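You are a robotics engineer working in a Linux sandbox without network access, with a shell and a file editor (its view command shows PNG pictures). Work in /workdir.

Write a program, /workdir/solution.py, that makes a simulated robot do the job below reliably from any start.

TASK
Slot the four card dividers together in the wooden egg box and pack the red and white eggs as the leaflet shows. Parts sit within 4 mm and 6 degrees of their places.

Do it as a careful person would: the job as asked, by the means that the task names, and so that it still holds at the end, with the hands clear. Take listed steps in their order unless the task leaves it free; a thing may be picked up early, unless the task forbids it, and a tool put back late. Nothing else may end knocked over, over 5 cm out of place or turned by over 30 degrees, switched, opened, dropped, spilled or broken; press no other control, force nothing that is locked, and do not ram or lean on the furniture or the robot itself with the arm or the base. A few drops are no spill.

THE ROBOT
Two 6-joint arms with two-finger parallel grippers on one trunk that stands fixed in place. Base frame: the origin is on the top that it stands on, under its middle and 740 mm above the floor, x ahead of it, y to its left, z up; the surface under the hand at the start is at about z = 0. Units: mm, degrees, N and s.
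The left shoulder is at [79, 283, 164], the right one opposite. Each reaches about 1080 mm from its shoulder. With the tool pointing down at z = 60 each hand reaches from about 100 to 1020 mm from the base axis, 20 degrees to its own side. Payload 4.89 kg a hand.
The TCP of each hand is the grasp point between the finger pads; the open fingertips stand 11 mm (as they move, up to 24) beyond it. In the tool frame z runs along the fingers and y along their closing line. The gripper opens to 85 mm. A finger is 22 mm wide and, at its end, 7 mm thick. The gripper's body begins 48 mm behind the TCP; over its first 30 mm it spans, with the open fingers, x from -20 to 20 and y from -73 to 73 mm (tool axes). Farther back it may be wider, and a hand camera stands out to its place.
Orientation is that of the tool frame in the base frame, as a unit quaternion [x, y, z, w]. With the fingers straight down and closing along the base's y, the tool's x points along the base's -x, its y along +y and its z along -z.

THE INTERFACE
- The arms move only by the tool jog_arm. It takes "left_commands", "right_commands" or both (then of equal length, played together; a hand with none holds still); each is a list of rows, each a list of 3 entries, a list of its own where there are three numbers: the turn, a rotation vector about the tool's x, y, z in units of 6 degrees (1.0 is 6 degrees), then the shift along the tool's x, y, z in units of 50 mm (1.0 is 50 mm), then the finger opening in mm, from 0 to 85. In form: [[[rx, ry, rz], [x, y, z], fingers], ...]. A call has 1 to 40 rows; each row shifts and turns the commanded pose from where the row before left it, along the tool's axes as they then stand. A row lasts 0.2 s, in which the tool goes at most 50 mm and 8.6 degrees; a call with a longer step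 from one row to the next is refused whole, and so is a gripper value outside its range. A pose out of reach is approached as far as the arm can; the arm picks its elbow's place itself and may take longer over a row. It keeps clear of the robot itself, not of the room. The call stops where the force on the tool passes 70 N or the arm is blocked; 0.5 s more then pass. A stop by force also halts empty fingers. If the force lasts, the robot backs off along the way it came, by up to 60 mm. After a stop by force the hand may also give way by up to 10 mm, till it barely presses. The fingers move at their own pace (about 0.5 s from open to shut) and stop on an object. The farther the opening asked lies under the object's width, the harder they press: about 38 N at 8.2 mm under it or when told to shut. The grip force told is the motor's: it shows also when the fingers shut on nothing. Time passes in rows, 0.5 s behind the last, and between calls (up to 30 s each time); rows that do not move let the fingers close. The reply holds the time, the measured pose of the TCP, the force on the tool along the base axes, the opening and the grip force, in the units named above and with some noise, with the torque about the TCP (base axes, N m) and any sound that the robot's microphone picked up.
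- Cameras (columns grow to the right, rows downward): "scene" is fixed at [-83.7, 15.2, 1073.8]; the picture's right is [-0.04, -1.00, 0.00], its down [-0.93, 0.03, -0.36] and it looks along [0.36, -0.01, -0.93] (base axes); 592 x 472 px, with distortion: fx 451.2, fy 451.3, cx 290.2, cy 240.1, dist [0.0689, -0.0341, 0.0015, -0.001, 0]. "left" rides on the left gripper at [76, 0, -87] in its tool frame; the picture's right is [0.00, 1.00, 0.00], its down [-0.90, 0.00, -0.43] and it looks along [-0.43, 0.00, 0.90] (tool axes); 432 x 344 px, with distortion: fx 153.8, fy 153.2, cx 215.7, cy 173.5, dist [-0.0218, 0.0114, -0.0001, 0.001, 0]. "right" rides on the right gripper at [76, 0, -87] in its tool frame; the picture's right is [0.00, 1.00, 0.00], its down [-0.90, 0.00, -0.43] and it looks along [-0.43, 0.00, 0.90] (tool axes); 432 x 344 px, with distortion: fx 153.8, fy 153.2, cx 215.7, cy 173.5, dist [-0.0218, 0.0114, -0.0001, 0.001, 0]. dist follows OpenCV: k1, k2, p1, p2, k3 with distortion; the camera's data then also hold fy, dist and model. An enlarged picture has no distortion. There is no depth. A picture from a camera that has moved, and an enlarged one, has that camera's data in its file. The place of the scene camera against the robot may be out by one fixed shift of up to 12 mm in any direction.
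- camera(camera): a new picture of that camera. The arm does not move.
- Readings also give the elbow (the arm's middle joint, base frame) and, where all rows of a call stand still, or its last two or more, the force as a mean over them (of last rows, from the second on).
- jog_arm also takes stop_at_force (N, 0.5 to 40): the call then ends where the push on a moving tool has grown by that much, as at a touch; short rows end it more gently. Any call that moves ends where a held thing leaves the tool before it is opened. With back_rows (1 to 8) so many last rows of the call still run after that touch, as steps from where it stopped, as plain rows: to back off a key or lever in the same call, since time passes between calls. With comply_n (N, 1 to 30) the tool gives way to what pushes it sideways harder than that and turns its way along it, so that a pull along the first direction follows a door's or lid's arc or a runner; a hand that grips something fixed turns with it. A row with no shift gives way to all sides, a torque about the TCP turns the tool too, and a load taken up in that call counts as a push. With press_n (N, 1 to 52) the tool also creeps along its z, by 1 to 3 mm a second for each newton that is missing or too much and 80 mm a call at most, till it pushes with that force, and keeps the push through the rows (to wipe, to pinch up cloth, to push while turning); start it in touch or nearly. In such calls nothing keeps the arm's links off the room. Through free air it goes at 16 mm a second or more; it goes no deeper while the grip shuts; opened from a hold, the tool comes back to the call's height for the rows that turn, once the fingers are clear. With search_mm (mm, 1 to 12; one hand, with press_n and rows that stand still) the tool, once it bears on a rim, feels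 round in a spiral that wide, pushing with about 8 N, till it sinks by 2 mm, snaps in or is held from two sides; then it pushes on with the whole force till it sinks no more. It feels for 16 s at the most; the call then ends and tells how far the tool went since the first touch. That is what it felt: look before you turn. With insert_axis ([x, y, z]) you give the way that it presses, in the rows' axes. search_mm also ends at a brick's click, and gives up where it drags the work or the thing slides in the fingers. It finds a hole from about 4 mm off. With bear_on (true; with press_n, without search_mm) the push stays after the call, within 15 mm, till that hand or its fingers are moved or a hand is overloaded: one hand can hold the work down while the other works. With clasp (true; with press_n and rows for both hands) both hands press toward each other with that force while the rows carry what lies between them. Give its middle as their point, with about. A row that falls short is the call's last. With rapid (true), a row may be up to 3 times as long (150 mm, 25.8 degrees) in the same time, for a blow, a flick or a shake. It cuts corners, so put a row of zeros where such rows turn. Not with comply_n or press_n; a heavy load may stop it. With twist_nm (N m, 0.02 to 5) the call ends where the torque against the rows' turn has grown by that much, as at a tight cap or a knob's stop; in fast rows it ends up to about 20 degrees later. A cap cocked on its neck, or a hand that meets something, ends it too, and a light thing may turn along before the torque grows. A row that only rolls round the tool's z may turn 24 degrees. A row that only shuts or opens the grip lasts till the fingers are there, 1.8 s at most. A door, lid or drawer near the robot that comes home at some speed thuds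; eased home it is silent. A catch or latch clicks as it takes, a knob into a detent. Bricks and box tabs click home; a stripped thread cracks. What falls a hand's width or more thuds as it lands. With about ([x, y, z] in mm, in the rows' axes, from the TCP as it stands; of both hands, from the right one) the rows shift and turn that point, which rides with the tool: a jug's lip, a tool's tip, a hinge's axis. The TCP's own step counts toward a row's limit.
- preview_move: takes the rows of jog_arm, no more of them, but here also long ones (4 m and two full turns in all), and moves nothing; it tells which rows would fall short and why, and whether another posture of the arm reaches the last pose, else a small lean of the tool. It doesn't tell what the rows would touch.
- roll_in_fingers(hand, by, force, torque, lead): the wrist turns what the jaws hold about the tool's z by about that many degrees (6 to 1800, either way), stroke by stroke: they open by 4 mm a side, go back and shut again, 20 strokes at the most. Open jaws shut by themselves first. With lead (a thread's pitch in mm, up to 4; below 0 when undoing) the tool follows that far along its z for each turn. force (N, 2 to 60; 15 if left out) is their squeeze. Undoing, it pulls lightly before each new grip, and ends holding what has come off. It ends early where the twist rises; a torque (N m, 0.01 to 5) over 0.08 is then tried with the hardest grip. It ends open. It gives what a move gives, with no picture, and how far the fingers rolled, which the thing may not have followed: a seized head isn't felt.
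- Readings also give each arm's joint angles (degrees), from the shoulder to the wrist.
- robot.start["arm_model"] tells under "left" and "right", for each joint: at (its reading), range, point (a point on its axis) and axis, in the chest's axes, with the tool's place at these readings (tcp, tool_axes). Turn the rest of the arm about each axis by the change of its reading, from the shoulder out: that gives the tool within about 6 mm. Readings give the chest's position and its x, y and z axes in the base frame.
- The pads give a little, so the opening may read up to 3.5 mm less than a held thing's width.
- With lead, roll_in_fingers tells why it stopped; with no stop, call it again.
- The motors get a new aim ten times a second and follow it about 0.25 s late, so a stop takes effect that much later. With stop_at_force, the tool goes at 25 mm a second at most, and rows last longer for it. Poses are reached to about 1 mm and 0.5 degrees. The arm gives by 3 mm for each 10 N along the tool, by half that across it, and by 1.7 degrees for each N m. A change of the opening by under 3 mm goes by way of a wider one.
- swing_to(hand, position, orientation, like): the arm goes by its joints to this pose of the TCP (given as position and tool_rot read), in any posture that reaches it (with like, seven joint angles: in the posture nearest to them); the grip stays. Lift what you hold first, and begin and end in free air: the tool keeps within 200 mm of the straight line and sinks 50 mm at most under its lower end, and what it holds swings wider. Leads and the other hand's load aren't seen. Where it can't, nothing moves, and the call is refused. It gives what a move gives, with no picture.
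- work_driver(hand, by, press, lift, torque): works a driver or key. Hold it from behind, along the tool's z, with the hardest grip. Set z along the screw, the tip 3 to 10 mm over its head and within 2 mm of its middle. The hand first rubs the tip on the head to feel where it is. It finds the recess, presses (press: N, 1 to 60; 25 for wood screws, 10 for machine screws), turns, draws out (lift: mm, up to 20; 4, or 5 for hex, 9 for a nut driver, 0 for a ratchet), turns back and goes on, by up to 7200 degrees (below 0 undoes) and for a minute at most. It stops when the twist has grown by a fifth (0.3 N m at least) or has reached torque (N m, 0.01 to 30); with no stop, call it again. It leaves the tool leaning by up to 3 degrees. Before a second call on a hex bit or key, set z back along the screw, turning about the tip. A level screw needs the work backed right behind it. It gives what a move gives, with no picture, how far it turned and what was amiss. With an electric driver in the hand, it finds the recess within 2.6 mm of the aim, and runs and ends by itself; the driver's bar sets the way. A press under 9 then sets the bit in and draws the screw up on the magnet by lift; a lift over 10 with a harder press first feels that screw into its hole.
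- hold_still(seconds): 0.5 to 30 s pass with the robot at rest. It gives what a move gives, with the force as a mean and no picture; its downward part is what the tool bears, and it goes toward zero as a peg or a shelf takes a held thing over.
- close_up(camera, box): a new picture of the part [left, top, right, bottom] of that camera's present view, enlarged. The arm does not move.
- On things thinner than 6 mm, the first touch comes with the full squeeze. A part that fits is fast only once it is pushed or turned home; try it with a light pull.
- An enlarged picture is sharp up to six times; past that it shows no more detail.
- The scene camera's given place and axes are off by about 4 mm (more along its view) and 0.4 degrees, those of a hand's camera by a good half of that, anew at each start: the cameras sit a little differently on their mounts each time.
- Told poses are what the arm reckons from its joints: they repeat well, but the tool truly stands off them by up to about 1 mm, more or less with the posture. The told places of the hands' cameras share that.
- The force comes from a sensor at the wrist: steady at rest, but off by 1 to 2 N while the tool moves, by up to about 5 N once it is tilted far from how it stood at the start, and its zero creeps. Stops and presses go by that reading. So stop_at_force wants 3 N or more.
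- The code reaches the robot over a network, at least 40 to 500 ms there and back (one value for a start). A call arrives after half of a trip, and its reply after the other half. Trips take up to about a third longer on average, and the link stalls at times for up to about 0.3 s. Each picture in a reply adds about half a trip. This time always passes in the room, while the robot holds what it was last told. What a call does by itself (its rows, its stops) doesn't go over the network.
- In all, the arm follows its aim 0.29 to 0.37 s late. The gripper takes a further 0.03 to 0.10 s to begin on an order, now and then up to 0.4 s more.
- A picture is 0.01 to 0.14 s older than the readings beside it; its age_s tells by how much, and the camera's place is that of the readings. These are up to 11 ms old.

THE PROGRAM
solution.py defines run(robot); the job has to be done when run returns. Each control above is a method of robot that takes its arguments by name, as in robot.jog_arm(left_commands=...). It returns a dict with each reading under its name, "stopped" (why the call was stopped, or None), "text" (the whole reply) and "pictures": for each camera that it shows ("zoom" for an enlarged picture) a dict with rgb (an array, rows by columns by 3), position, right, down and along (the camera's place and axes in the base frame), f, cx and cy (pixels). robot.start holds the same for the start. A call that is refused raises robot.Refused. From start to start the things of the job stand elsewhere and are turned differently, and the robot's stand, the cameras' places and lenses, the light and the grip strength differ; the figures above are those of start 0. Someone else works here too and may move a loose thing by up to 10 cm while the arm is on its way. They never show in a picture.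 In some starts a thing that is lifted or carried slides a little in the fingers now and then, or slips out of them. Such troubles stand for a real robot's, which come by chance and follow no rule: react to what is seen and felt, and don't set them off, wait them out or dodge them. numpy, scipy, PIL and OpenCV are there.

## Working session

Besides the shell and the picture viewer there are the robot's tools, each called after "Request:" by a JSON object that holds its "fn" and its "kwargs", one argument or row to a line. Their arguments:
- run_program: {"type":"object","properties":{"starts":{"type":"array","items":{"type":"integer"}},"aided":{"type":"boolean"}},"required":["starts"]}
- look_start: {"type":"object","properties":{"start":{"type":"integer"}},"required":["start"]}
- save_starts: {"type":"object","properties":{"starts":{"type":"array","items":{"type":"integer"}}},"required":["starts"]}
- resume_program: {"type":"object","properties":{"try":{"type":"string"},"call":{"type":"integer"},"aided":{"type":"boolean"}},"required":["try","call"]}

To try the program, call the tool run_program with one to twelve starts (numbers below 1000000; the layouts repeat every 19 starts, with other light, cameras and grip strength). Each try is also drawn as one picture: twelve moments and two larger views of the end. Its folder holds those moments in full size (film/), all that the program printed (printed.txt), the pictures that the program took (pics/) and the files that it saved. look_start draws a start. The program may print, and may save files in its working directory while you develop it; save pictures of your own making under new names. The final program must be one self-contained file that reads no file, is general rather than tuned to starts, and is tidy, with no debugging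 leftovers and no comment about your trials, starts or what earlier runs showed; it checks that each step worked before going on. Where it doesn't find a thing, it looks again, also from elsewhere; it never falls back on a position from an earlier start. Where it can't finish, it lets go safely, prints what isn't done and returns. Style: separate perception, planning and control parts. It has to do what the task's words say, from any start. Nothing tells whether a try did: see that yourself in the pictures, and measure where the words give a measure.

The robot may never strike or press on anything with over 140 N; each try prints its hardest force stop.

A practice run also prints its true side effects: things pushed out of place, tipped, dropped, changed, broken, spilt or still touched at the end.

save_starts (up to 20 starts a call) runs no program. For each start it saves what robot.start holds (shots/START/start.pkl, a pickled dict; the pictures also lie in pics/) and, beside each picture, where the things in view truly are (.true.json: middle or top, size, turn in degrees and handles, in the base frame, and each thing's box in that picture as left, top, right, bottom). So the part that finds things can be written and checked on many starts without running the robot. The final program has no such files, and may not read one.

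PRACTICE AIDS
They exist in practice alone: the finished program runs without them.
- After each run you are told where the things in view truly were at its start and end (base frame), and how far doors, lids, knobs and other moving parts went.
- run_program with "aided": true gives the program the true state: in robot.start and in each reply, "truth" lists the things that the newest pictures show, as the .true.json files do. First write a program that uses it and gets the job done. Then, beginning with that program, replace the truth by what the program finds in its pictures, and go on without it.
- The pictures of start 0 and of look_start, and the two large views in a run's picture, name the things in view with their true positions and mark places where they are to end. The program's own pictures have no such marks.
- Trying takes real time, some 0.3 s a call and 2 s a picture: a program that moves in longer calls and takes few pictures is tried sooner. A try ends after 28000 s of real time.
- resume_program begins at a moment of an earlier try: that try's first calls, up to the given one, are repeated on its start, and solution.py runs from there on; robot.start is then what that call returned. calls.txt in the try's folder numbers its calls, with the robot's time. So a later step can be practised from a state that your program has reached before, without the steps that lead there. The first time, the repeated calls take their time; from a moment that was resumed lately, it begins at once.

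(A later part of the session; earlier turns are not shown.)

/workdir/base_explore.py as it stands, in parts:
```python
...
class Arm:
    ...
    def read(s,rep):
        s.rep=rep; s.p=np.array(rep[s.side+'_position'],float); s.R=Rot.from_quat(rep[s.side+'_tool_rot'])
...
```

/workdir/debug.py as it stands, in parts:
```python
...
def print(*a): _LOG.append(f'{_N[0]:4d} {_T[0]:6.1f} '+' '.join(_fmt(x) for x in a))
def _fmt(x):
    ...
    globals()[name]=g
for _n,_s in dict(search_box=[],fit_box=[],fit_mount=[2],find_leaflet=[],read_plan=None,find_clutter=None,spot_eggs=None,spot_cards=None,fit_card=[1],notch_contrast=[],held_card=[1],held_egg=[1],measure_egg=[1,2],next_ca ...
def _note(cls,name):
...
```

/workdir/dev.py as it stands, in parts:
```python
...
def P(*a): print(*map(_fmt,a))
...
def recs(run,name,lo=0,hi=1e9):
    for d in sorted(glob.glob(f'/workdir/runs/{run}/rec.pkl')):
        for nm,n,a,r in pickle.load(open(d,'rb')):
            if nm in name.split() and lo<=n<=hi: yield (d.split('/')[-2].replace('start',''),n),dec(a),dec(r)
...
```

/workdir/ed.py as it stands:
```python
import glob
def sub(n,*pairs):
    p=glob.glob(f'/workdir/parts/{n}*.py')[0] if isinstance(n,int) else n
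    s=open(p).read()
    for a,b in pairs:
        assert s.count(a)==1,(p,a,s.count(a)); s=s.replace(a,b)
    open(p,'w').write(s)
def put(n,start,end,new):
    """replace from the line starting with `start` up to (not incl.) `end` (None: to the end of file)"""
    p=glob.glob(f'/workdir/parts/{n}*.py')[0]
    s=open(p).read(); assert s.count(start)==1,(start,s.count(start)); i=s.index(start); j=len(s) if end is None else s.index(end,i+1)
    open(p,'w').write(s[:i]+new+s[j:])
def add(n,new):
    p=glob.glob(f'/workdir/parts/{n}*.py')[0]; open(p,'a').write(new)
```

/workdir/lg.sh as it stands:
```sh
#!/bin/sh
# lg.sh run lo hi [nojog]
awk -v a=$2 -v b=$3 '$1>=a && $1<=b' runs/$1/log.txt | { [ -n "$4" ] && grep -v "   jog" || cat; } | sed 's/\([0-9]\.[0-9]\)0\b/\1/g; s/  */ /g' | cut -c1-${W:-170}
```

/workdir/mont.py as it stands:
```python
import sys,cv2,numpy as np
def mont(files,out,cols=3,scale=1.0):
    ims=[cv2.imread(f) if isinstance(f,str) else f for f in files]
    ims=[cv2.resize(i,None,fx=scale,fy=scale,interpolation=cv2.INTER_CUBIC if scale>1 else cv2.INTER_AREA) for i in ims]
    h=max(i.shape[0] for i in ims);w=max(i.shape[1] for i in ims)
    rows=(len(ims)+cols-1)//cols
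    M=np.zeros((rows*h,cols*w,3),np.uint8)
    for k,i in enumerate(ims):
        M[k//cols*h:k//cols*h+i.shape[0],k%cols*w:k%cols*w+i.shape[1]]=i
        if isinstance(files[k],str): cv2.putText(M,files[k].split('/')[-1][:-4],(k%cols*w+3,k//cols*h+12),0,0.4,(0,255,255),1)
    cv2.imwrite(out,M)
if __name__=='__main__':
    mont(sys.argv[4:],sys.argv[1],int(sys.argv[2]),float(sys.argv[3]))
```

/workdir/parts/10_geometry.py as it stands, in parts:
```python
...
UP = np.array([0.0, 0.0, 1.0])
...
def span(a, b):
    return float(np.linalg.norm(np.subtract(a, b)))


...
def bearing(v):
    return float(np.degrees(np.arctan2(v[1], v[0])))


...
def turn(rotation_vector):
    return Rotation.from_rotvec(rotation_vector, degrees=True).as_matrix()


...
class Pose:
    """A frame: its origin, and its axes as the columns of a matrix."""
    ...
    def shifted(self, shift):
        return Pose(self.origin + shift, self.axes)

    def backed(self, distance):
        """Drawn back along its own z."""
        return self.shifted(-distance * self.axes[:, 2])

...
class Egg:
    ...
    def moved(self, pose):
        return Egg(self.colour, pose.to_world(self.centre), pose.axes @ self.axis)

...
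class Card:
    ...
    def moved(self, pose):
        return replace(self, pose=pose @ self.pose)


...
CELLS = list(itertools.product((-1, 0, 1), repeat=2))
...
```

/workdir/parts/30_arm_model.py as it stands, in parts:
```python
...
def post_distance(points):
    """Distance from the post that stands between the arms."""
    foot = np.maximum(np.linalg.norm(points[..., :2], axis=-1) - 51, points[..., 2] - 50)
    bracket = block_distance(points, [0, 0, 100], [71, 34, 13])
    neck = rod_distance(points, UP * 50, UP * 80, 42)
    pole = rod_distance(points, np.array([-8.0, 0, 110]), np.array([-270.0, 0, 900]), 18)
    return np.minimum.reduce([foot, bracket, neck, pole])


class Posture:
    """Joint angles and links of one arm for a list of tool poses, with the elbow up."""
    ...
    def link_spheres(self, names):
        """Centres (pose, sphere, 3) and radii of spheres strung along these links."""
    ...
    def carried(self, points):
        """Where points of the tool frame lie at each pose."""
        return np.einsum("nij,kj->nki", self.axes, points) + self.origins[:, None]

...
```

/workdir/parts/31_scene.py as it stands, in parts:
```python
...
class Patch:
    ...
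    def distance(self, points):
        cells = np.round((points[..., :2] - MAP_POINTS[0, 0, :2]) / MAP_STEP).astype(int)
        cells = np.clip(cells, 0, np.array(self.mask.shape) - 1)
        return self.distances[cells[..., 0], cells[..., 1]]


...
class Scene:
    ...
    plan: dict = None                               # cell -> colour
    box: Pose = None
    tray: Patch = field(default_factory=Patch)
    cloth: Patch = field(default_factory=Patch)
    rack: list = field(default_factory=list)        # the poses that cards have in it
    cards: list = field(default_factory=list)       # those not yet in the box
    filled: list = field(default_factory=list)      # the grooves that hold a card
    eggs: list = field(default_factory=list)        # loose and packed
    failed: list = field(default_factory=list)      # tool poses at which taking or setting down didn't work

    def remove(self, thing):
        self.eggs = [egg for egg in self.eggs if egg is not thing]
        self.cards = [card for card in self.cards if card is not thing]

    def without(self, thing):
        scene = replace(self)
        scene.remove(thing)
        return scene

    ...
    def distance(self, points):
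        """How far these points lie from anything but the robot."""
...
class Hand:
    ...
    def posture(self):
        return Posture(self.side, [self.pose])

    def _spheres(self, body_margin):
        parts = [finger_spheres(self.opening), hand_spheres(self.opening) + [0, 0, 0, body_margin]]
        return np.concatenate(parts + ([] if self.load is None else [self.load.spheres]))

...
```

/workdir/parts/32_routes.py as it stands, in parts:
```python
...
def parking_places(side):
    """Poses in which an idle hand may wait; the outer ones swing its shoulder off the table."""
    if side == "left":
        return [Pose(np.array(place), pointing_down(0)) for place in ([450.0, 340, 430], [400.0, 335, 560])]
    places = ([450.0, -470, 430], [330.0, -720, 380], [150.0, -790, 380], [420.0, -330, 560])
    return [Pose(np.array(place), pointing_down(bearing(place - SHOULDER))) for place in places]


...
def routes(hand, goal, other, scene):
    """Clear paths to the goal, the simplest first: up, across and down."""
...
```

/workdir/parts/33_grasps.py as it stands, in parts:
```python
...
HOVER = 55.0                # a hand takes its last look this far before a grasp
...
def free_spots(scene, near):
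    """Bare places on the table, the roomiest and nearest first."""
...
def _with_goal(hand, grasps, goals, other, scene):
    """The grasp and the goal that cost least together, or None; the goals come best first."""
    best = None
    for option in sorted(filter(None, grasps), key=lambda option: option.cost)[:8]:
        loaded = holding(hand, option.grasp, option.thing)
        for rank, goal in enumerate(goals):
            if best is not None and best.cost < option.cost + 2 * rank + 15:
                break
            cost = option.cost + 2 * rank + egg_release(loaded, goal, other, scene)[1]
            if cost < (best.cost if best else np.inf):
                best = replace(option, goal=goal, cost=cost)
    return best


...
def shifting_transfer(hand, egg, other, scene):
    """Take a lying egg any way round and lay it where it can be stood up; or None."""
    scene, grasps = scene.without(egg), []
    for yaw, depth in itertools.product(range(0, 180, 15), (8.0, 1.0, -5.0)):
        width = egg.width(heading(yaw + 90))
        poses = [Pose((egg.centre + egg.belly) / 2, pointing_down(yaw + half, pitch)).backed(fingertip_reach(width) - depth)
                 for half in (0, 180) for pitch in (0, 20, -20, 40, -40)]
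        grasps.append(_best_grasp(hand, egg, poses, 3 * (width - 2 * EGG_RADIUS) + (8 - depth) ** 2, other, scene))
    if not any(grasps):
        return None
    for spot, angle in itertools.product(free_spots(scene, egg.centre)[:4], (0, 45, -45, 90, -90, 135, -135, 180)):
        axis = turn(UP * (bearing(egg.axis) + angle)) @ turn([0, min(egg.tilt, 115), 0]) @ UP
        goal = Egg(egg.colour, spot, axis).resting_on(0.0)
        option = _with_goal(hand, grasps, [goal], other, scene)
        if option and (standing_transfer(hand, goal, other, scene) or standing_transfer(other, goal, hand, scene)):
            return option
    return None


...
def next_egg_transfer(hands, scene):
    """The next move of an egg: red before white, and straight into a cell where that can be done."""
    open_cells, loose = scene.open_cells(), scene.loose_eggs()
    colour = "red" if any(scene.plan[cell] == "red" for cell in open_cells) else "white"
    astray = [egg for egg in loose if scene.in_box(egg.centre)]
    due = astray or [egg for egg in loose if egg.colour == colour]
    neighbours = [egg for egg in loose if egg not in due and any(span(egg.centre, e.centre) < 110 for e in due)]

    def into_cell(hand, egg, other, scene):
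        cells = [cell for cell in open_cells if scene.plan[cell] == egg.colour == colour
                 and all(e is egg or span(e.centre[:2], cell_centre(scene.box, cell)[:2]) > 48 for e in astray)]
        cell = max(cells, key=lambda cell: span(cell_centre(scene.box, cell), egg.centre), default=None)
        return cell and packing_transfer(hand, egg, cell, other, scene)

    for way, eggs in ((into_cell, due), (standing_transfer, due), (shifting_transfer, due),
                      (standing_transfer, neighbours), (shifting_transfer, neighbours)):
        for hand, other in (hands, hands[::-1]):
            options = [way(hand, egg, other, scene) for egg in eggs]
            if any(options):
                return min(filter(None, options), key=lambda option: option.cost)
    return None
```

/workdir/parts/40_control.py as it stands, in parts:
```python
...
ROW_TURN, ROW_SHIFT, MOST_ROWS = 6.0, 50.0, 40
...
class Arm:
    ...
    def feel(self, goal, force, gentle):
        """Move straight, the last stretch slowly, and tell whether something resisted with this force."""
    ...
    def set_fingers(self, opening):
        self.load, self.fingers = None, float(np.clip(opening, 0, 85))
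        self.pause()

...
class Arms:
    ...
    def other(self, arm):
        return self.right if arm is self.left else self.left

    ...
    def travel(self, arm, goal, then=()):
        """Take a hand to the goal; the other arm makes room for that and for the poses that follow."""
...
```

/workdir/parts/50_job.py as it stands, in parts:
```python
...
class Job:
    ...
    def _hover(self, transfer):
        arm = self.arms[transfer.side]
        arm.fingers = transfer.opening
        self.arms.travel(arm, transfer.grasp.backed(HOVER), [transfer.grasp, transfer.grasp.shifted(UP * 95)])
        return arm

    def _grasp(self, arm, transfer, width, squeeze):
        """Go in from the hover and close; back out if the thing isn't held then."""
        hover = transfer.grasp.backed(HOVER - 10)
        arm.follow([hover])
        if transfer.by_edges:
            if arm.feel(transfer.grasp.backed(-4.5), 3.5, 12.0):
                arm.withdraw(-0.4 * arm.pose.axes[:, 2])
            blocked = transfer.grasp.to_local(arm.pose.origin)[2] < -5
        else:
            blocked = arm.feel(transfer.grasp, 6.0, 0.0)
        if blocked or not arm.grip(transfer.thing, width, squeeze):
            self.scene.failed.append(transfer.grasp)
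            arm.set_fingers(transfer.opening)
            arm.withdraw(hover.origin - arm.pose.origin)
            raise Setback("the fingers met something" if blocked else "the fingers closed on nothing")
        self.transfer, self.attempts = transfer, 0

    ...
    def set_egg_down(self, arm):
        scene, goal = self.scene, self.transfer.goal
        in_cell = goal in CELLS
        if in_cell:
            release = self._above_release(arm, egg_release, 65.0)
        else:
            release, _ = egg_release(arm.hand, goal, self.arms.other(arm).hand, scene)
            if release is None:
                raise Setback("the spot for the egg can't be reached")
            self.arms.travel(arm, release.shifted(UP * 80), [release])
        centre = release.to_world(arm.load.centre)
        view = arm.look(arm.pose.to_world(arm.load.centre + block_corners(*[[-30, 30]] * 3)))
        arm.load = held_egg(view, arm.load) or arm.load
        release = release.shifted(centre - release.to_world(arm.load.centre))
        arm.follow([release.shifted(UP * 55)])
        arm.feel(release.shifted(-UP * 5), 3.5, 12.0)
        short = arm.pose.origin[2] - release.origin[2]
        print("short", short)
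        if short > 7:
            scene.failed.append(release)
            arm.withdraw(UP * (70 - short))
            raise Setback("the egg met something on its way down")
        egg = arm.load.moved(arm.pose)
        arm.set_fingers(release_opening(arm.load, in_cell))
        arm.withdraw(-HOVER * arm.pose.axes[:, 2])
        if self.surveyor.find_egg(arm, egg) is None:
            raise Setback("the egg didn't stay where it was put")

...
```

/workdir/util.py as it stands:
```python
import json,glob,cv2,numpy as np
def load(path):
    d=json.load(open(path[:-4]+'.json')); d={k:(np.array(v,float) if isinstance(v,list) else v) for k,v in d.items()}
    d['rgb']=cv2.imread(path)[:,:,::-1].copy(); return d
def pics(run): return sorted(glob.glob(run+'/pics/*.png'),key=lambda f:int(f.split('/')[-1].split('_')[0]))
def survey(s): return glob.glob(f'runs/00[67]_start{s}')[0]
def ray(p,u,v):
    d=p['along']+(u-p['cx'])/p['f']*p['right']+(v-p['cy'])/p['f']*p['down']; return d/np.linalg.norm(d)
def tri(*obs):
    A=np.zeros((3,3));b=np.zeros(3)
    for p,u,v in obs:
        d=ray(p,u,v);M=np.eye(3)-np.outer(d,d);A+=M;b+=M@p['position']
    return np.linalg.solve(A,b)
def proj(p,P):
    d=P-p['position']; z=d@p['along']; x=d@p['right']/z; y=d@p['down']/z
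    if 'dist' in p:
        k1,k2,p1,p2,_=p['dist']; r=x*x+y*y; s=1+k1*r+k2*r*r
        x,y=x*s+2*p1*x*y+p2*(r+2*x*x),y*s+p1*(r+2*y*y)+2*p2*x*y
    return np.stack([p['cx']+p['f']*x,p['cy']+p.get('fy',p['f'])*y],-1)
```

```bash
cd /workdir && cat >> dev.py <<'EOF'
def gaps(hand,pose,other,n=4):
    po=Posture(hand.side,[pose]); sp=replace(hand,load=None)._spheres(0.0); out=[]
    parts={nm:po.link_spheres([nm]) for nm in ["shoulder","upper arm","elbow","forearm","wrist 1","wrist 2","wrist 3"]}; parts['hand']=(po.carried(sp[:,:3]),sp[:,3])
    for nm,(p,r) in parts.items():
        d=(post_distance(p)-r)[0]; out.append((d.min(),nm+'-post@'+str(np.round(p[0,d.argmin()]).astype(int))))
        for o in other.posture.rods: out.append(((other.posture.distance(p,[o])-r).min(),nm+'-o.'+o))
        if nm[0] in 'wh':
            for o in ["foot","column","shoulder","upper arm"]+['forearm']*(nm=='hand'): out.append(((po.distance(p,[o])-r).min(),nm+'-'+o))
    return ' '.join(f'{n}:{d:.0f}' for d,n in sorted(out)[:n])
EOF
cat > t1.py <<'EOF'
from dev import *
for k,(hands,scene),r in recs('018_start47','next_egg_transfer',363,363):
    hand=replace(hands[1],opening=62); other=replace(hands[0],pose=parking_places('right')[1])
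    for i,path in enumerate(itertools.islice(routes(hand,r.grasp.backed(HOVER),other,scene),3)):
        poses = path[::-1][::len(path) // MOST_ROWS + 1][::-1]
        print('route',i,len(poses))
        for j in range(23,32): P(j+1,poses[j],Posture('left',[poses[j]]).joints[0].round(),gaps(hand,poses[j],other,2))
EOF
python3 t1.py | sed 's/  */ /g'; W=200 ./lg.sh 018_start48 240 247;  W=200 ./lg.sh 017_start10 295 300
```

```text
route 0 37
24 <[178.5 -66. 237.9] y-134.3 l32> [ 75. 3. 111. 119. 122. 115.] hand-forearm:67 wrist 2-post@[ 20 38 431]:70
25 <[166.4 -84.1 228.5] y-131.9 l33> [ 78. 6. 108. 118. 123. 120.] wrist 2-post@[ 9 19 422]:53 wrist 1-post@[ 13 -1 424]:56
26 <[ 154.3 -102.2 219.1] y-129.4 l35> [ 80. 10. 106. 117. 125. 125.] wrist 2-post@[ -3 -1 414]:37 wrist 1-post@[ 0 -21 415]:43
27 <[ 142.2 -120.2 209.7] y-127.0 l36> [ 82. 13. 103. 116. 126. 129.] wrist 2-post@[-15 -22 406]:26 wrist 1-post@[-13 -41 406]:35
28 <[ 130.1 -138.3 200.3] y-124.5 l38> [ 84. 16. 100. 114. 127. 134.] wrist 2-post@[-28 -43 398]:21 wrist 1-post@[-26 -62 397]:34
29 <[ 118. -156.4 190.9] y-121.9 l39> [ 86. 20. 97. 112. 129. 139.] wrist 2-post@[-40 -64 390]:23 wrist 1-post@[-38 -84 388]:39
30 <[ 105.9 -174.5 181.5] y-119.4 l40> [ 88. 23. 93. 109. 130. 143.] wrist 2-post@[-52 -86 382]:33 wrist 1-post@[ -51 -106 379]:51
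31 <[ 93.9 -192.6 172.1] y-116.8 l41> [ 89. 27. 89. 106. 131. 148.] wrist 2-post@[ -65 -108 374]:49 hand-forearm:51
32 <[ 81.8 -210.6 162.7] y-114.2 l43> [ 90. 31. 85. 103. 131. 152.] hand-forearm:50 hand-o.column:62
route 1 37
24 <[169.7 -79.1 243.7] y-132.5 l33> [ 77. 4. 108. 117. 123. 119.] wrist 2-post@[ 12 24 437]:61 wrist 1-post@[ 16 4 439]:64
25 <[157.2 -97.8 235.4] y-130.0 l35> [ 80. 8. 105. 115. 124. 123.] wrist 2-post@[ 0 4 430]:45 wrist 1-post@[ 3 -16 431]:50
26 <[ 144.7 -116.4 227.2] y-127.5 l36> [ 82. 11. 102. 114. 126. 128.] wrist 2-post@[-13 -17 423]:33 wrist 1-post@[-10 -37 423]:41
27 <[ 132.3 -135.1 218.9] y-124.9 l37> [ 84. 15. 99. 112. 127. 133.] wrist 2-post@[-25 -39 416]:26 wrist 1-post@[-23 -59 415]:38
28 <[ 119.8 -153.8 210.7] y-122.3 l39> [ 86. 18. 96. 109. 128. 138.] wrist 2-post@[-38 -61 409]:26 wrist 1-post@[-37 -81 408]:42
29 <[ 107.3 -172.4 202.4] y-119.7 l40> [ 87. 22. 92. 107. 129. 143.] wrist 2-post@[-51 -83 402]:35 wrist 1-post@[ -50 -103 400]:52
30 <[ 94.8 -191.1 194.2] y-117.0 l41> [ 89. 26. 88. 104. 130. 147.] wrist 2-post@[ -64 -106 396]:50 hand-forearm:52
31 <[ 82.4 -209.8 186. ] y-114.4 l43> [ 90. 29. 83. 100. 131. 152.] hand-forearm:50 hand-o.upper arm:64
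32 <[ 69.9 -228.4 177.7] y-111.7 l44> [ 92. 33. 78. 97. 132. 156.] hand-forearm:50 hand-o.column:52
route 2 38
24 <[180.3 -63.3 256.7] y-134.6 l32> [ 75. 1. 109. 117. 121. 114.] hand-forearm:67 wrist 2-post@[ 22 41 450]:79
25 <[168. -81.6 248. ] y-132.2 l33> [ 78. 5. 107. 116. 123. 119.] wrist 2-post@[ 10 21 442]:61 wrist 1-post@[ 15 2 443]:63
26 <[ 155.7 -100. 239.2] y-129.7 l35> [ 80. 8. 104. 115. 125. 124.] wrist 2-post@[ -2 1 434]:45 wrist 1-post@[ 2 -19 435]:50
27 <[ 143.4 -118.4 230.5] y-127.2 l36> [ 82. 11. 102. 113. 126. 129.] wrist 2-post@[-14 -20 426]:33 wrist 1-post@[-11 -39 426]:41
28 <[ 131.2 -136.7 221.7] y-124.7 l37> [ 84. 15. 99. 111. 127. 134.] wrist 2-post@[-26 -41 419]:27 wrist 1-post@[-24 -61 418]:39
29 <[ 118.9 -155.1 213. ] y-122.1 l39> [ 86. 18. 95. 109. 129. 138.] wrist 2-post@[-39 -62 412]:27 wrist 1-post@[-38 -82 410]:43
30 <[ 106.6 -173.5 204.2] y-119.5 l40> [ 87. 22. 91. 106. 130. 143.] wrist 2-post@[-52 -85 404]:36 hand-forearm:53
31 <[ 94.3 -191.8 195.5] y-116.9 l41> [ 89. 26. 87. 103. 130. 147.] wrist 2-post@[ -64 -107 397]:50 hand-forearm:51
32 <[ 82.1 -210.2 186.7] y-114.3 l43> [ 90. 29. 83. 100. 131. 152.] hand-forearm:50 hand-o.upper arm:63
 241 443.2 jog l 22 (97.4, -284.3, 109.0) F (0.5, 0.7, 0.5) M (-0.09, 0.06, 0.02) 62.3 0.1 
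 242 443.2 measure_egg R[ 86.3 -301.1 29.1] t0 0.0 => R[ 86.6 -299.8 29. ] t0
 244 446.2 jog l 2 (98.8, -284.6, 108.1) F (-0.1, 0.2, 0.0) M (-0.04, -0.02, 0.01) 62.3 0.0 
 245 447.7 jog l 2 (97.4, -285.5, 97.6) F (0.1, 0.2, -0.6) M (-0.06, 0.03, 0.0) 62.3 0.2 
 246 450.9 jog l 11 6.0 (90.5, -294.0, 59.6) F (-0.2, 0.9, 0.1) M (-0.12, 0.0, 0.03) 62.3 0.1 
 246 450.9 !! (left hand out of reach, approached as far as the arm can: row 10 (row 10: the arm would meet the robot's body; short by 5.0 mm and)
 247 452.6 jog l 1 (90.6, -294.2, 59.8) F (-0.8, 1.0, 0.4) M (-0.08, -0.11, 0.05) 36.8 6.3 
 295 308.2 spot_fallen_card 115 => <[193.5 204.8 20. ] y94.0>
 295 308.2 measure_fallen_card => card<[207.9 207.4 17.8] y94.1 l87>U c[194. 206.4 18.5] pitch-1 top93
 295 308.2 # take_card
 295 308.2 next_card_transfer => None
 295 308.2 # drag_card
 295 308.2 card_drag => (<[194. 206.4 43. ] y180.0>, [-22.5 10.9 0. ])
 297 311.3 jog l 6 (194.3, 206.5, 72.8) F (0.2, 0.5, 0.1) M (-0.07, 0.03, -0.02) 0.0 27.3 
 298 314.7 jog l 24 4.0 (194.6, 206.2, 42.8) F (-0.1, 0.4, 1.1) M (-0.06, -0.02, -0.01) 0.0 23.9 STOP
 299 317.7 jog l 13 (177.5, 214.0, 42.9) F (1.4, -0.3, 3.5) M (-0.08, 0.01, -0.01) 0.0 24.0 
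 299 317.7 !! (left hand out of reach, approached as far as the arm can: row 12 (row 12: the arm would meet the robot's body; short by 2.0 mm and)
 300 319.8 jog l 7 (176.8, 214.6, 91.8) F (0.6, 0.7, -0.4) M (-0.07, 0.08, -0.01) 0.0 27.5 
 300 319.8 # survey
```

```bash
cd /workdir && cat > t1.py <<'EOF'
from dev import *
for k,(hands,scene),r in recs('018_start48','next_egg_transfer',230,270):
    P(k,r)
    hand=replace(hands[r.side=='left'],opening=62); 
    for pl in parking_places('right')[1:3]:
        other=replace(hands[0],pose=pl)
        for b in (10,5,0): P(b,r.grasp.backed(b),gaps(hand,r.grasp.backed(b),other,4))
for k,(hand,card,other,scene),r in recs('017_start10','card_drag',295,295):
    p=Pose(np.array([177.5,214,42.9]),r[0].axes); P(p,gaps(replace(hand,opening=0),p,other),hand.opening)
EOF
python3 t1.py | sed 's/  */ /g'; W=200 ./lg.sh 018_start48 234 241; W=200 ./lg.sh 018_start48 247 275 | cut -c1-150
```

```text
(018_48, 235) left R[ 86.3 -301.1 29.1] t0 g<[ 90.1 -296.4 53.7] y51.4 l16> o62 -> (1, 1) c80
10 <[ 91.8 -294.3 63.3] y51.4 l16> hand-o.shoulder:-13 wrist 3-o.upper arm:-2 hand-o.upper arm:0 wrist 2-o.upper arm:1
5 <[ 90.9 -295.3 58.5] y51.4 l16> hand-o.shoulder:-11 wrist 3-o.upper arm:-1 wrist 2-o.upper arm:1 hand-o.upper arm:2
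0 <[ 90.1 -296.4 53.7] y51.4 l16> hand-o.shoulder:-10 wrist 3-o.upper arm:-0 wrist 2-o.upper arm:2 hand-o.upper arm:4
10 <[ 91.8 -294.3 63.3] y51.4 l16> hand-o.foot:34 hand-o.column:36 hand-o.shoulder:37 wrist 3-o.upper arm:61
5 <[ 90.9 -295.3 58.5] y51.4 l16> hand-o.foot:31 hand-o.column:34 hand-o.shoulder:36 wrist 3-o.upper arm:62
0 <[ 90.1 -296.4 53.7] y51.4 l16> hand-o.foot:28 hand-o.column:33 hand-o.shoulder:36 wrist 3-o.upper arm:62
(018_48, 260) left R[ 85.1 -298.9 29.1] t0 g<[ 89. -294.3 53.7] y49.5 l16> o62 -> (1, 1) c80
10 <[ 90.8 -292.2 63.3] y49.5 l16> hand-o.shoulder:-12 wrist 3-o.upper arm:-1 wrist 2-o.upper arm:1 hand-o.upper arm:2
5 <[ 89.9 -293.2 58.5] y49.5 l16> hand-o.shoulder:-10 wrist 3-o.upper arm:-1 wrist 2-o.upper arm:2 hand-o.upper arm:4
0 <[ 89. -294.3 53.7] y49.5 l16> hand-o.shoulder:-9 wrist 3-o.upper arm:-0 wrist 2-o.upper arm:2 hand-o.upper arm:5
10 <[ 90.8 -292.2 63.3] y49.5 l16> hand-o.foot:34 hand-o.shoulder:37 hand-o.column:37 wrist 3-o.upper arm:61
5 <[ 89.9 -293.2 58.5] y49.5 l16> hand-o.foot:31 hand-o.column:36 hand-o.shoulder:37 wrist 3-o.upper arm:62
0 <[ 89. -294.3 53.7] y49.5 l16> hand-o.foot:29 hand-o.column:35 hand-o.shoulder:37 wrist 3-o.upper arm:62
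<[177.5 214. 42.9] y180.0> wrist 2-upper arm:28 wrist 1-column:33 wrist 2-shoulder:36 hand-shoulder:41 0.00
 234 425.5 jog r 7 (219.7, -3.3, 123.5) F (1.5, -0.2, -0.1) M (0.02, 0.19, -0.02) 49.9 0.0 
 235 425.5 measure_egg R[209.3 -5.3 43. ] t1 14.19 => R[209. -4.8 44.3] t0
 235 425.5 # take_egg
 235 425.5 next_egg_transfer => left R[ 86.3 -301.1 29.1] t0 g<[ 90.1 -296.4 53.7] y51.4 l16> o62 -> (1, 1) c80 [1.4s]
 237 432.9 jog r 18 (451.6, -470.5, 428.9) F (1.2, 0.5, 0.1) M (-0.08, 0.19, 0.0) 49.9 0.0 
 239 437.3 jog r 14 (150.9, -789.8, 379.3) F (1.2, 0.2, 0.3) M (-0.05, 0.19, 0.01) 49.9 0.0 
 241 443.2 jog l 22 (97.4, -284.3, 109.0) F (0.5, 0.7, 0.5) M (-0.09, 0.06, 0.02) 62.3 0.1 
 247 452.6 jog l 1 (90.6, -294.2, 59.8) F (-0.8, 1.0, 0.4) M (-0.08, -0.11, 0.05) 36.8 6.3 
 248 453.8 jog l 1 (90.6, -294.2, 59.8) F (-0.3, 1.0, 0.3) M (-0.11, -0.02, 0.03) 36.8 6.0 
 249 455.9 jog l 5 (90.3, -294.0, 74.4) F (-0.3, 0.3, -1.2) M (-0.06, 0.0, 0.01) 36.8 7.1 
 249 455.9 # set_egg_down left
 251 458.4 jog l 14 (91.8, -290.2, 129.8) F (-0.4, 0.6, 0.7) M (-0.06, -0.04, 0.05) 37.5 0.3 STOP
 251 458.4 !! (stopped in row 5 (left hand): the held thing left the tool; the commanded pose is now the measured one)
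 252 459.8 jog l 1 (91.7, -290.3, 129.6) F (-0.2, 0.9, 0.2) M (-0.11, -0.01, 0.04) 34.7 0.0 
 252 459.8 Looking again: the left hand has lost what it held.
 252 459.8 # survey
 254 465.8 jog l 22 (450.8, 338.1, 430.1) F (-0.1, -0.4, 0.9) M (0.05, -0.08, 0.01) 34.7 0.1 
 256 471.1 jog r 19 (340.3, -170.0, 439.8) F (0.5, -0.5, -0.2) M (0.06, 0.09, 0.02) 49.9 0.0 
 257 471.1 search_box => <[207.5 -7.8 0. ] y-31.0>
 258 471.1 measure_egg R[ 85. -300. 26.] t0 0.0 => R[ 85.1 -298.9 29.1] t0
 259 471.1 measure_egg W[ 295. -339. 26.] t0 4.0 => None
 260 471.1 measure_egg W[ 229. -285. 26.] t0 4.0 => None
 260 471.1 # take_egg
 260 471.1 next_egg_transfer => left R[ 85.1 -298.9 29.1] t0 g<[ 89. -294.3 53.7] y49.5 l16> o62 -> (1, 1) c80 [1.3s]
 262 481.5 jog r 19 (150.8, -789.9, 379.9) F (0.7, 0.2, 0.8) M (-0.03, 0.1, 0.0) 49.9 0.0 
 264 487.6 jog l 22 (98.3, -282.7, 105.9) F (-0.2, 1.0, 0.0) M (-0.14, -0.02, 0.05) 62.8 0.0 
 265 487.6 measure_egg R[ 85.1 -298.9 29.1] t0 0.0 => R[ 85.3 -297.6 29. ] t0
 266 490.2 jog l 2 (97.7, -283.5, 96.5) F (-0.2, 0.6, 0.8) M (-0.04, -0.04, 0.03) 62.8 0.1 
 267 493.6 jog l 11 6.0 (89.7, -292.3, 54.2) F (0.1, 0.8, 0.4) M (-0.1, 0.01, 0.01) 62.8 0.1 
 268 495.7 jog l 1 (89.8, -292.1, 54.2) F (0.2, 0.7, 0.6) M (-0.08, 0.01, 0.01) 40.5 14.7 
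 269 497.0 jog l 1 (89.8, -292.1, 54.2) F (0.4, 0.4, 0.6) M (-0.04, 0.03, 0.0) 40.5 15.2 
 270 499.1 jog l 5 (90.0, -292.1, 69.6) F (-0.3, 0.1, -0.5) M (-0.01, -0.05, 0.0) 40.5 15.2 
 270 499.1 # set_egg_down left
 272 503.5 jog l 14 (223.2, -70.5, 134.1) F (-0.1, 0.1, -0.3) M (0.03, -0.04, 0.03) 40.5 15.1 
 273 503.5 fit_box => <[208.9 -4.7 -0.3] y-121.8>
 274 503.5 held_egg R[ 0.2 0.1 26.2] t164 b180 => R[ 0.4 0.1 25.9] t163 b178
 275 506.7 jog l 3 (224.1, -69.5, 123.4) F (0.0, -0.2, -0.1) M (0.06, -0.02, 0.03) 40.5 15.0 
```

```bash
cd /workdir && cat > t1.py <<'EOF'
import glob,re
rows=[]
for f in sorted(glob.glob('runs/01[48]_start*/log.txt')):
    L=open(f).read().split('\n')
    for i,l in enumerate(L):
        if '# set_egg_down' in l and 'jog' in L[i-1]:
            t=L[i-1].split(); o,F=float(t[-2]),float(t[-1])
            j=next((j for j in range(i+1,len(L)) if '# ' in L[j]),len(L)); lost=any('has lost' in x for x in L[i:j])
            rows.append((F,o,lost,f.split('/')[1],l.split()[0]))
rows.sort()
print(len(rows),sum(r[2] for r in rows)); print(*rows[:10],sep='\n'); print('lost',[r[:2]+r[3:] for r in rows if r[2]]); print(rows[-3:])
EOF
python3 t1.py
```

```text
305 4
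(7.1, 36.8, True, '018_start48', '249')
(12.0, 40.3, False, '018_start38', '230')
(12.0, 40.8, False, '014_start26', '192')
(12.0, 41.0, False, '018_start38', '177')
(12.0, 41.6, False, '014_start26', '281')
(12.1, 40.7, False, '018_start38', '300')
(12.1, 42.8, False, '014_start26', '265')
(12.2, 40.8, False, '014_start26', '209')
(12.2, 40.8, False, '014_start26', '332')
(12.3, 41.0, False, '018_start38', '211')
lost [(7.1, 36.8, '018_start48', '249'), (18.9, 40.4, '018_start47', '356'), (23.1, 40.5, '018_start50', '179'), (34.0, 42.4, '014_start30', '304')]
[(40.9, 41.6, False, '018_start51', '246'), (41.8, 42.0, False, '018_start51', '316'), (42.1, 44.0, False, '018_start52', '353')]
```

```bash
cd /workdir && cat > t1.py <<'EOF'
from ed import *
sub(30,("np.array([-270.0, 0, 900]), 18)","np.array([-270.0, 0, 900]), 30)"))
sub(31,("""setting down didn't work
""","""setting down didn't work
    shifts: int = 0                                 # how often a lying egg has been laid elsewhere
"""))
sub(33,('''    """Take a lying egg any way round and lay it where it can be stood up; or None."""''','''    """Take a lying egg any way round and lay it level where it can be stood up; or None."""'''),
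("""    for spot, angle in itertools.product(free_spots(scene, egg.centre)[:4], (0, 45, -45, 90, -90, 135, -135, 180)):
        axis = turn(UP * (bearing(egg.axis) + angle)) @ turn([0, min(egg.tilt, 115), 0]) @ UP
""","""    spots = [spot for spot in free_spots(scene, egg.centre) if span(spot, egg.centre) > 40][:4]
    for spot, angle in itertools.product(spots, (0, 45, -45, 90, -90, 135, -135, 180)):
        axis = turn(UP * (bearing(egg.axis) + angle + 20 * scene.shifts)) @ turn([0, min(egg.tilt, 90), 0]) @ UP
"""),
("""    for way, eggs in ((into_cell, due), (standing_transfer, due), (shifting_transfer, due),
                      (standing_transfer, neighbours), (shifting_transfer, neighbours)):
        for hand, other in (hands, hands[::-1]):
            options = [way(hand, egg, other, scene) for egg in eggs]
            if any(options):
                return min(filter(None, options), key=lambda option: option.cost)
    return None
""","""    best = None
    for way, eggs, effort in ((into_cell, due, 0), (standing_transfer, due, 250),
                              (shifting_transfer, due, 470 + 60 * scene.shifts),
                              (standing_transfer, neighbours, 900), (shifting_transfer, neighbours, 1100)):
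        for (hand, other), swap in ((hands, 0), (hands[::-1], 100)):
            if best is None or best.cost > effort + swap:
                options = filter(None, (way(hand, egg, other, scene) for egg in eggs))
                options = [replace(option, cost=option.cost + effort + swap) for option in options]
                best = min(filter(None, options + [best]), key=lambda option: option.cost, default=None)
    return best
"""))
sub(50,("""        self.arms.travel(arm, transfer.grasp.backed(HOVER), [transfer.grasp, transfer.grasp.shifted(UP * 95)])
        return arm
""","""        try:
            self.arms.travel(arm, transfer.grasp.backed(HOVER), [transfer.grasp, transfer.grasp.shifted(UP * 95)])
        except Setback:
            self.scene.failed.append(transfer.grasp)
            raise
        return arm
"""),
("            blocked = arm.feel(transfer.grasp, 6.0, 0.0)\n","            blocked = arm.feel(transfer.grasp, 6.0, 0.0) or span(arm.pose.origin, transfer.grasp.origin) > 3\n"),
("""        egg = arm.load.moved(arm.pose)
        arm.set_fingers(release""","""        egg = arm.load.moved(arm.pose)
        scene.shifts += egg.tilt > 45
        arm.set_fingers(release"""))
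EOF
python3 t1.py && cat > t1.py <<'EOF'
from dev import *
from multiprocessing import Pool
def one(run):
    out=[]; last=None
    for k,(hands,scene),r in recs(run,'next_egg_transfer'):
        if r is not None and r.goal in CELLS and r.cost<70 and r.side=='right': continue
        if r is not None and last is not None and span(last.thing.centre,r.thing.centre)<6 and abs(last.thing.tilt-r.thing.tilt)<5: continue
        last=r
        t=time.time(); n=next_egg_transfer(hands,scene); t=time.time()-t
        same=r is not None and n is not None and n.side==r.side and type(n.goal)==type(r.goal) and (n.goal in CELLS or abs(n.goal.tilt-r.goal.tilt)<1)
        if not same: out.append(f'{k} {_fmt(r)}\n      => {_fmt(n)} {t:.0f}s')
    return out
runs=[d.split('/')[-1] for d in sorted(glob.glob('runs/01[48]_start*'))]
print(os.cpu_count())
with Pool(4) as p:
    for o in p.map(one,runs): 
        for l in o: print(l)
EOF
time python3 t1.py | sed 's/  */ /g'
```

```text
2multiprocessing.pool.RemoteTraceback: 
"""
Traceback (most recent call last):
  File "/workdir/t1.py", line 11, in one
    if not same: out.append(f'{k} {_fmt(r)}\n      => {_fmt(n)} {t:.0f}s')
                                   ^^^^
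NameError: name '_fmt' is not defined
"""

The above exception was the direct cause of the following exception:

Traceback (most recent call last):
  File "/workdir/t1.py", line 16, in <module>
    for o in p.map(one,runs):
             ~~~~~^^^^^^^^^^
NameError: name '_fmt' is not defined

real	0m27.894s
user	0m54.576s
sys	0m0.333s
```

```bash
cd /workdir && sed -i 's/^from dev import \*/from dev import *\nfrom dev import _fmt/; s/Pool(4)/Pool(2)/' t1.py && time python3 t1.py | sed 's/  */ /g'
```

```text
2
('014_20', 419) right W[ 430.9 -204.1 21.2] t114 b1 g<[ 429.1 -204.2 35.9] y180.0> o62 -> W[ 455. -245. 20.8] t114 b-44 c7
 => right W[ 430.9 -204.1 21.2] t114 b1 g<[ 429.1 -204.2 35.9] y180.0> o62 -> W[ 455. -245. 20.4] t90 b1 c478 2s
('014_25', 212) right R[ 58.9 -199.5 20.2] t93 b106 g<[ 58.2 -196.8 33.4] y-75.0 l20> o62 -> R[155. 70. 20.3] t93 b61 c14
 => right R[ 58.9 -199.5 20.2] t93 b106 g<[ 58.2 -196.8 33.4] y-75.0 l20> o62 -> R[155. 70. 20.4] t90 b106 c483 5s
('014_25', 264) right R[ 216.9 -388.5 20.5] t117 b-125 g<[ 221.9 -384.7 34.1] y30.0 l20> o64 -> R[ 440. -350. 20.8] t115 b-80 c25
 => right R[ 216.9 -388.5 20.5] t117 b-125 g<[ 221.3 -383.7 34.4] y-135.0 l20> o63 -> R[ 440. -350. 20.4] t90 b-35 c511 2s
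('014_26', 239) right R[305.2 -8.5 20.2] t96 b94 g<[305.4 -10.5 34.3] y-90.0> o62 -> R[ 500. -275. 20.2] t96 b94 c9
 => right R[305.2 -8.5 20.2] t96 b94 g<[305.4 -10.5 34.3] y-90.0> o62 -> R[ 500. -275. 20.4] t90 b94 c480 2s
('014_27', 324) right W[ 479.9 -224.3 21.3] t115 b19 g<[ 478.1 -224.8 36. ] y-165.0> o62 -> W[ 500. -260. 20.8] t115 b109 c14
 => right W[ 479.9 -224.3 21.3] t115 b19 g<[ 478.1 -224.8 36. ] y-165.0> o62 -> W[ 500. -260. 20.4] t90 b64 c481 3s
('014_28', 226) right R[ 149.1 -118. 19.8] t93 b-156 g<[ 150.9 -117.2 32.8] y165.0> o68 -> R[ 515. -215. 20.3] t93 b-156 c23
 => right R[ 149.1 -118. 19.8] t93 b-156 g<[ 150.9 -117.2 32.8] y165.0> o68 -> R[ 515. -215. 20.4] t90 b-156 c493 2s
('014_28', 242) right R[ 513.6 -215.1 20.8] t118 b-150 g<[ 515.2 -214.2 35.6] y-150.0> o62 -> R[ 515. -215. 20.8] t115 b-105 c7
 => right R[ 513.6 -215.1 20.8] t118 b-150 g<[ 515.2 -214.2 35.6] y-150.0> o62 -> R[ 575. -215. 20.4] t90 b-60 c480 2s
('014_30', 228) right R[463. -70.4 19.7] t94 b6 g<[461. -70.6 33.7] y180.0> o62 -> R[ 590. -350. 20.2] t94 b96 c15
 => right R[463. -70.4 19.7] t94 b6 g<[461. -70.6 33.7] y180.0> o62 -> R[ 590. -350. 20.4] t90 b96 c486 4s
('014_30', 246) right R[ 591.4 -351.6 21.1] t91 b95 g<[ 579.1 -345. 41.2] y81.3 l39> o62 -> R[ 590. -350. 29.] t0 c344
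 => right R[ 591.4 -351.6 21.1] t91 b95 g<[ 591.6 -353.6 35. ] y-90.0> o62 -> R[ 590. -410. 20.4] t90 b95 c472 3s
('014_30', 332) right W[309.2 50.7 40.8] t154 b72 g<[302.6 56.3 67.5] y135.0 l20> o64 -> W[ 125. -110. 20.8] t115 b-153 c237
 => None 2s
('014_30', 401) right W[ 350. -313.5 20.9] t90 b-78 g<[ 351.5 -320.5 44.2] y-77.8 l26> o62 -> W[ 545. -350. 29.] t0 c270
 => right W[ 350. -313.5 20.9] t90 b-78 g<[ 349.6 -311.5 34.8] y105.0> o62 -> W[ 500. -305. 20.5] t90 b-78 c475 2s
('014_30', 407) right W[ 351.5 -312.6 21.8] t91 b-77 g<[ 353.2 -320.3 45. ] y-77.3 l27> o62 -> W[ 545. -350. 29.] t0 c288
 => right W[ 351.5 -312.6 21.8] t91 b-77 g<[ 351.1 -310.7 35.8] y105.0> o62 -> W[ 500. -305. 20.4] t90 b-77 c474 2s
('014_32', 249) right R[ 368.5 -311.4 19.9] t94 b-96 g<[ 368.7 -309.4 33.9] y-90.0> o62 -> R[ 515. -320. 20.3] t94 b-96 c5
 => right R[ 368.5 -311.4 19.9] t94 b-96 g<[ 368.7 -309.4 33.9] y-90.0> o62 -> R[ 515. -320. 20.4] t90 b-96 c475 2s
('014_32', 371) right W[412.5 9.4 21.9] t115 b119 g<[413.4 7.8 36.5] y-45.0> o63 -> W[ 500. -245. 20.8] t115 b119 c7
 => right W[412.5 9.4 21.9] t115 b119 g<[413.4 7.8 36.5] y-45.0> o63 -> W[ 500. -245. 20.4] t90 b119 c479 1s
('014_33', 319) right R[ 129.9 -178.4 21.2] t116 b90 g<[ 134.5 -166.4 34.6] y100.7 l54> o62 -> R[ 530. -425. 29.] t0 c251
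 => right R[ 129.9 -178.4 21.2] t116 b90 g<[ 129.9 -175.4 35.2] y-90.0 l20> o62 -> R[ 125. -125. 20.4] t90 b90 c483 3s
('014_33', 386) right W[ 348.4 -104.4 20.5] t95 b112 g<[ 349.1 -106.2 34.5] y-75.0> o63 -> W[ 125. -125. 20.2] t95 b112 c6
 => right W[ 348.4 -104.4 20.5] t95 b112 g<[ 349.1 -106.2 34.5] y-75.0> o63 -> W[ 125. -125. 20.4] t90 b112 c476 4s
('014_33', 402) right W[ 125.7 -126.7 20.1] t87 b112 g<[ 130. -111.5 37.4] y-44.7 l48> o52 -> W[ 125. -125. 29.] t0 c356
 => right W[ 125.7 -126.7 20.1] t87 b112 g<[ 126.4 -128.6 33.9] y-75.0> o62 -> W[110. 115. 20.6] t87 b157 c479 6s
('014_35', 242) right R[430.3 -26.5 20.6] t117 b-55 g<[429.3 -25. 35.3] y-45.0> o63 -> R[ 455. -245. 20.8] t115 b-55 c5
 => right R[430.3 -26.5 20.6] t117 b-55 g<[429.3 -25. 35.3] y-45.0> o63 -> R[ 455. -245. 20.4] t90 b-55 c475 2s
('014_35', 258) right R[ 457.3 -246.7 21.3] t119 b-56 g<[ 456.3 -245.2 36.1] y-60.0> o62 -> R[ 455. -245. 20.8] t115 b-56 c2
 => right R[ 457.3 -246.7 21.3] t119 b-56 g<[ 456.3 -245.2 35.5] y-90.0> o66 -> R[ 515. -245. 20.4] t90 b-56 c521 2s
('018_40', 295) right W[476.2 -65.6 20.7] t91 b-5 g<[474.2 -65.4 34.6] y180.0> o62 -> W[ 500. -185. 20.4] t91 b-5 c5
 => right W[476.2 -65.6 20.7] t91 b-5 g<[474.2 -65.4 34.6] y180.0> o62 -> W[ 500. -185. 20.4] t90 b-5 c475 3s
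('018_43', 243) left R[ 388.4 -500.9 20.7] t82 b173 g<[ 386.7 -497.6 32.3] y-178.2 l29> o52 -> R[ 215. -155. 29.] t0 c187
 => right R[ 388.4 -500.9 20.7] t82 b173 g<[ 390.4 -501.1 33.4] y30.0> o67 -> R[ 515. -515. 21.1] t82 b173 c490 2s
('018_43', 250) right R[ 389.6 -499.7 21.5] t118 b-162 g<[ 391.3 -499.2 36.2] y-150.0> o63 -> R[ 515. -515. 20.8] t115 b-117 c8
 => right R[ 389.6 -499.7 21.5] t118 b-162 g<[ 391.3 -499.2 36.2] y-150.0> o63 -> R[ 515. -515. 20.4] t90 b-117 c478 2s
('018_43', 268) right R[ 514.9 -515.3 21.4] t120 b-118 g<[ 515.7 -513.8 36.3] y-120.0> o62 -> R[ 515. -515. 20.8] t115 b-118 c2
 => right R[ 514.9 -515.3 21.4] t120 b-118 g<[ 515.7 -513.8 36.3] y-120.0> o62 -> R[ 575. -515. 20.4] t90 b-118 c474 2s
('018_43', 864) right W[ 336.8 -516.4 20.9] t113 b-102 g<[ 337.2 -514.6 35.5] y90.0> o63 -> W[ 515. -515. 20.6] t113 b-102 c7
 => right W[ 336.8 -516.4 20.9] t113 b-102 g<[ 337.2 -514.6 35.5] y90.0> o63 -> W[ 515. -515. 20.4] t90 b-102 c478 2s
('018_47', 229) right R[ 150.1 -116. 19.8] t93 b-157 g<[ 152. -115.2 32.8] y165.0> o68 -> R[ 515. -215. 20.3] t93 b-157 c23
 => right R[ 150.1 -116. 19.8] t93 b-157 g<[ 152. -115.2 32.8] y165.0> o68 -> R[ 515. -215. 20.4] t90 b-157 c493 2s
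('018_47', 363) left W[ 116.1 -226.4 21. ] t91 b-129 g<[ 101. -227.9 39.5] y-110.3 l45> o62 -> W[ 125. -125. 29.] t0 c345
 => right W[ 116.1 -226.4 21. ] t91 b-129 g<[ 120.8 -221.4 34. ] y-135.0 l20> o62 -> W[ 125. -125. 20.4] t90 b-129 c483 3s
('018_50', 235) right R[ 481.9 -218.1 20.5] t116 b-1 g<[ 480.1 -218. 35.2] y180.0> o62 -> R[ 545. -410. 20.8] t115 b-46 c6
 => right R[ 481.9 -218.1 20.5] t116 b-1 g<[ 480.1 -218. 35.2] y180.0> o62 -> R[ 545. -410. 20.4] t90 b44 c482 7s
('018_50', 251) right R[ 545.5 -409.8 21.3] t114 b-46 g<[ 549.9 -429.6 34. ] y161.0 l65> o52 -> R[ 545. -410. 29.] t0 c435
 => right R[ 545.5 -409.8 21.3] t114 b-46 g<[ 544.3 -408.5 36. ] y135.0> o62 -> R[ 545. -470. 20.4] t90 b-46 c475 7s
('018_50', 284) right R[420.1 -9. 20. ] t96 b92 g<[420.2 -11. 34.1] y-90.0> o62 -> R[125. 115. 20.2] t96 b137 c44
 => right R[420.1 -9. 20. ] t96 b92 g<[420.2 -11. 34.1] y-90.0> o62 -> R[125. 115. 20.4] t90 b137 c514 4s
('018_50', 300) left R[126.3 114.3 20.5] t91 b136 g<[111. 114.2 39. ] y116.9 l45> o62 -> R[125. 115. 29.] t0 c362
 => right R[126.3 114.3 20.5] t91 b136 g<[127.7 112.9 34.2] y-60.0> o63 -> R[140. 55. 20.4] t90 b91 c489 7s
('018_51', 222) right R[ 370.1 -311.2 20.2] t93 b-96 g<[ 368.9 -322.8 41.1] y84.4 l37> o62 -> R[ 530. -440. 29.] t0 c322
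 => right R[ 370.1 -311.2 20.2] t93 b-96 g<[ 370.3 -309.2 34.2] y-90.0> o62 -> R[ 515. -320. 20.4] t90 b-96 c475 3s
('018_52', 293) right W[ 347.2 -103.7 20.7] t93 b113 g<[ 347.9 -105.6 34.6] y-60.0> o62 -> W[ 125. -125. 20.3] t93 b113 c4
 => right W[ 347.2 -103.7 20.7] t93 b113 g<[ 347.9 -105.6 34.6] y-60.0> o62 -> W[ 125. -125. 20.4] t90 b113 c474 4s
('018_52', 309) right W[ 125.5 -125.9 20.3] t88 b114 g<[ 129. -110.3 37.5] y-42.1 l48> o52 -> W[ 125. -125. 29.] t0 c357
 => right W[ 125.5 -125.9 20.3] t88 b114 g<[ 126.3 -127.8 34.1] y-75.0> o63 -> W[110. 115. 20.6] t88 b159 c479 6s
('018_52', 345) right W[ 322.9 -426.9 21. ] t114 b-88 g<[ 322.8 -425. 35.5] y105.0> o63 -> W[ 530. -425. 20.7] t114 b-88 c8
 => right W[ 322.9 -426.9 21. ] t114 b-88 g<[ 322.8 -425. 35.5] y105.0> o63 -> W[ 530. -425. 20.4] t90 b-88 c516 2s
('018_56', 305) right W[ 147.5 -209.8 20.2] t90 b-174 g<[ 135.8 -200.2 38.8] y-155.0 l44> o62 -> W[ 125. -125. 29.] t0 c342
 => left W[ 147.5 -209.8 20.2] t90 b-174 g<[ 142.2 -210.4 30.6] y6.3 l42> o62 -> W[ 125. -125. 29.] t0 c443 1s
real	1m25.308s
user	2m47.195s
sys	0m0.424s
```

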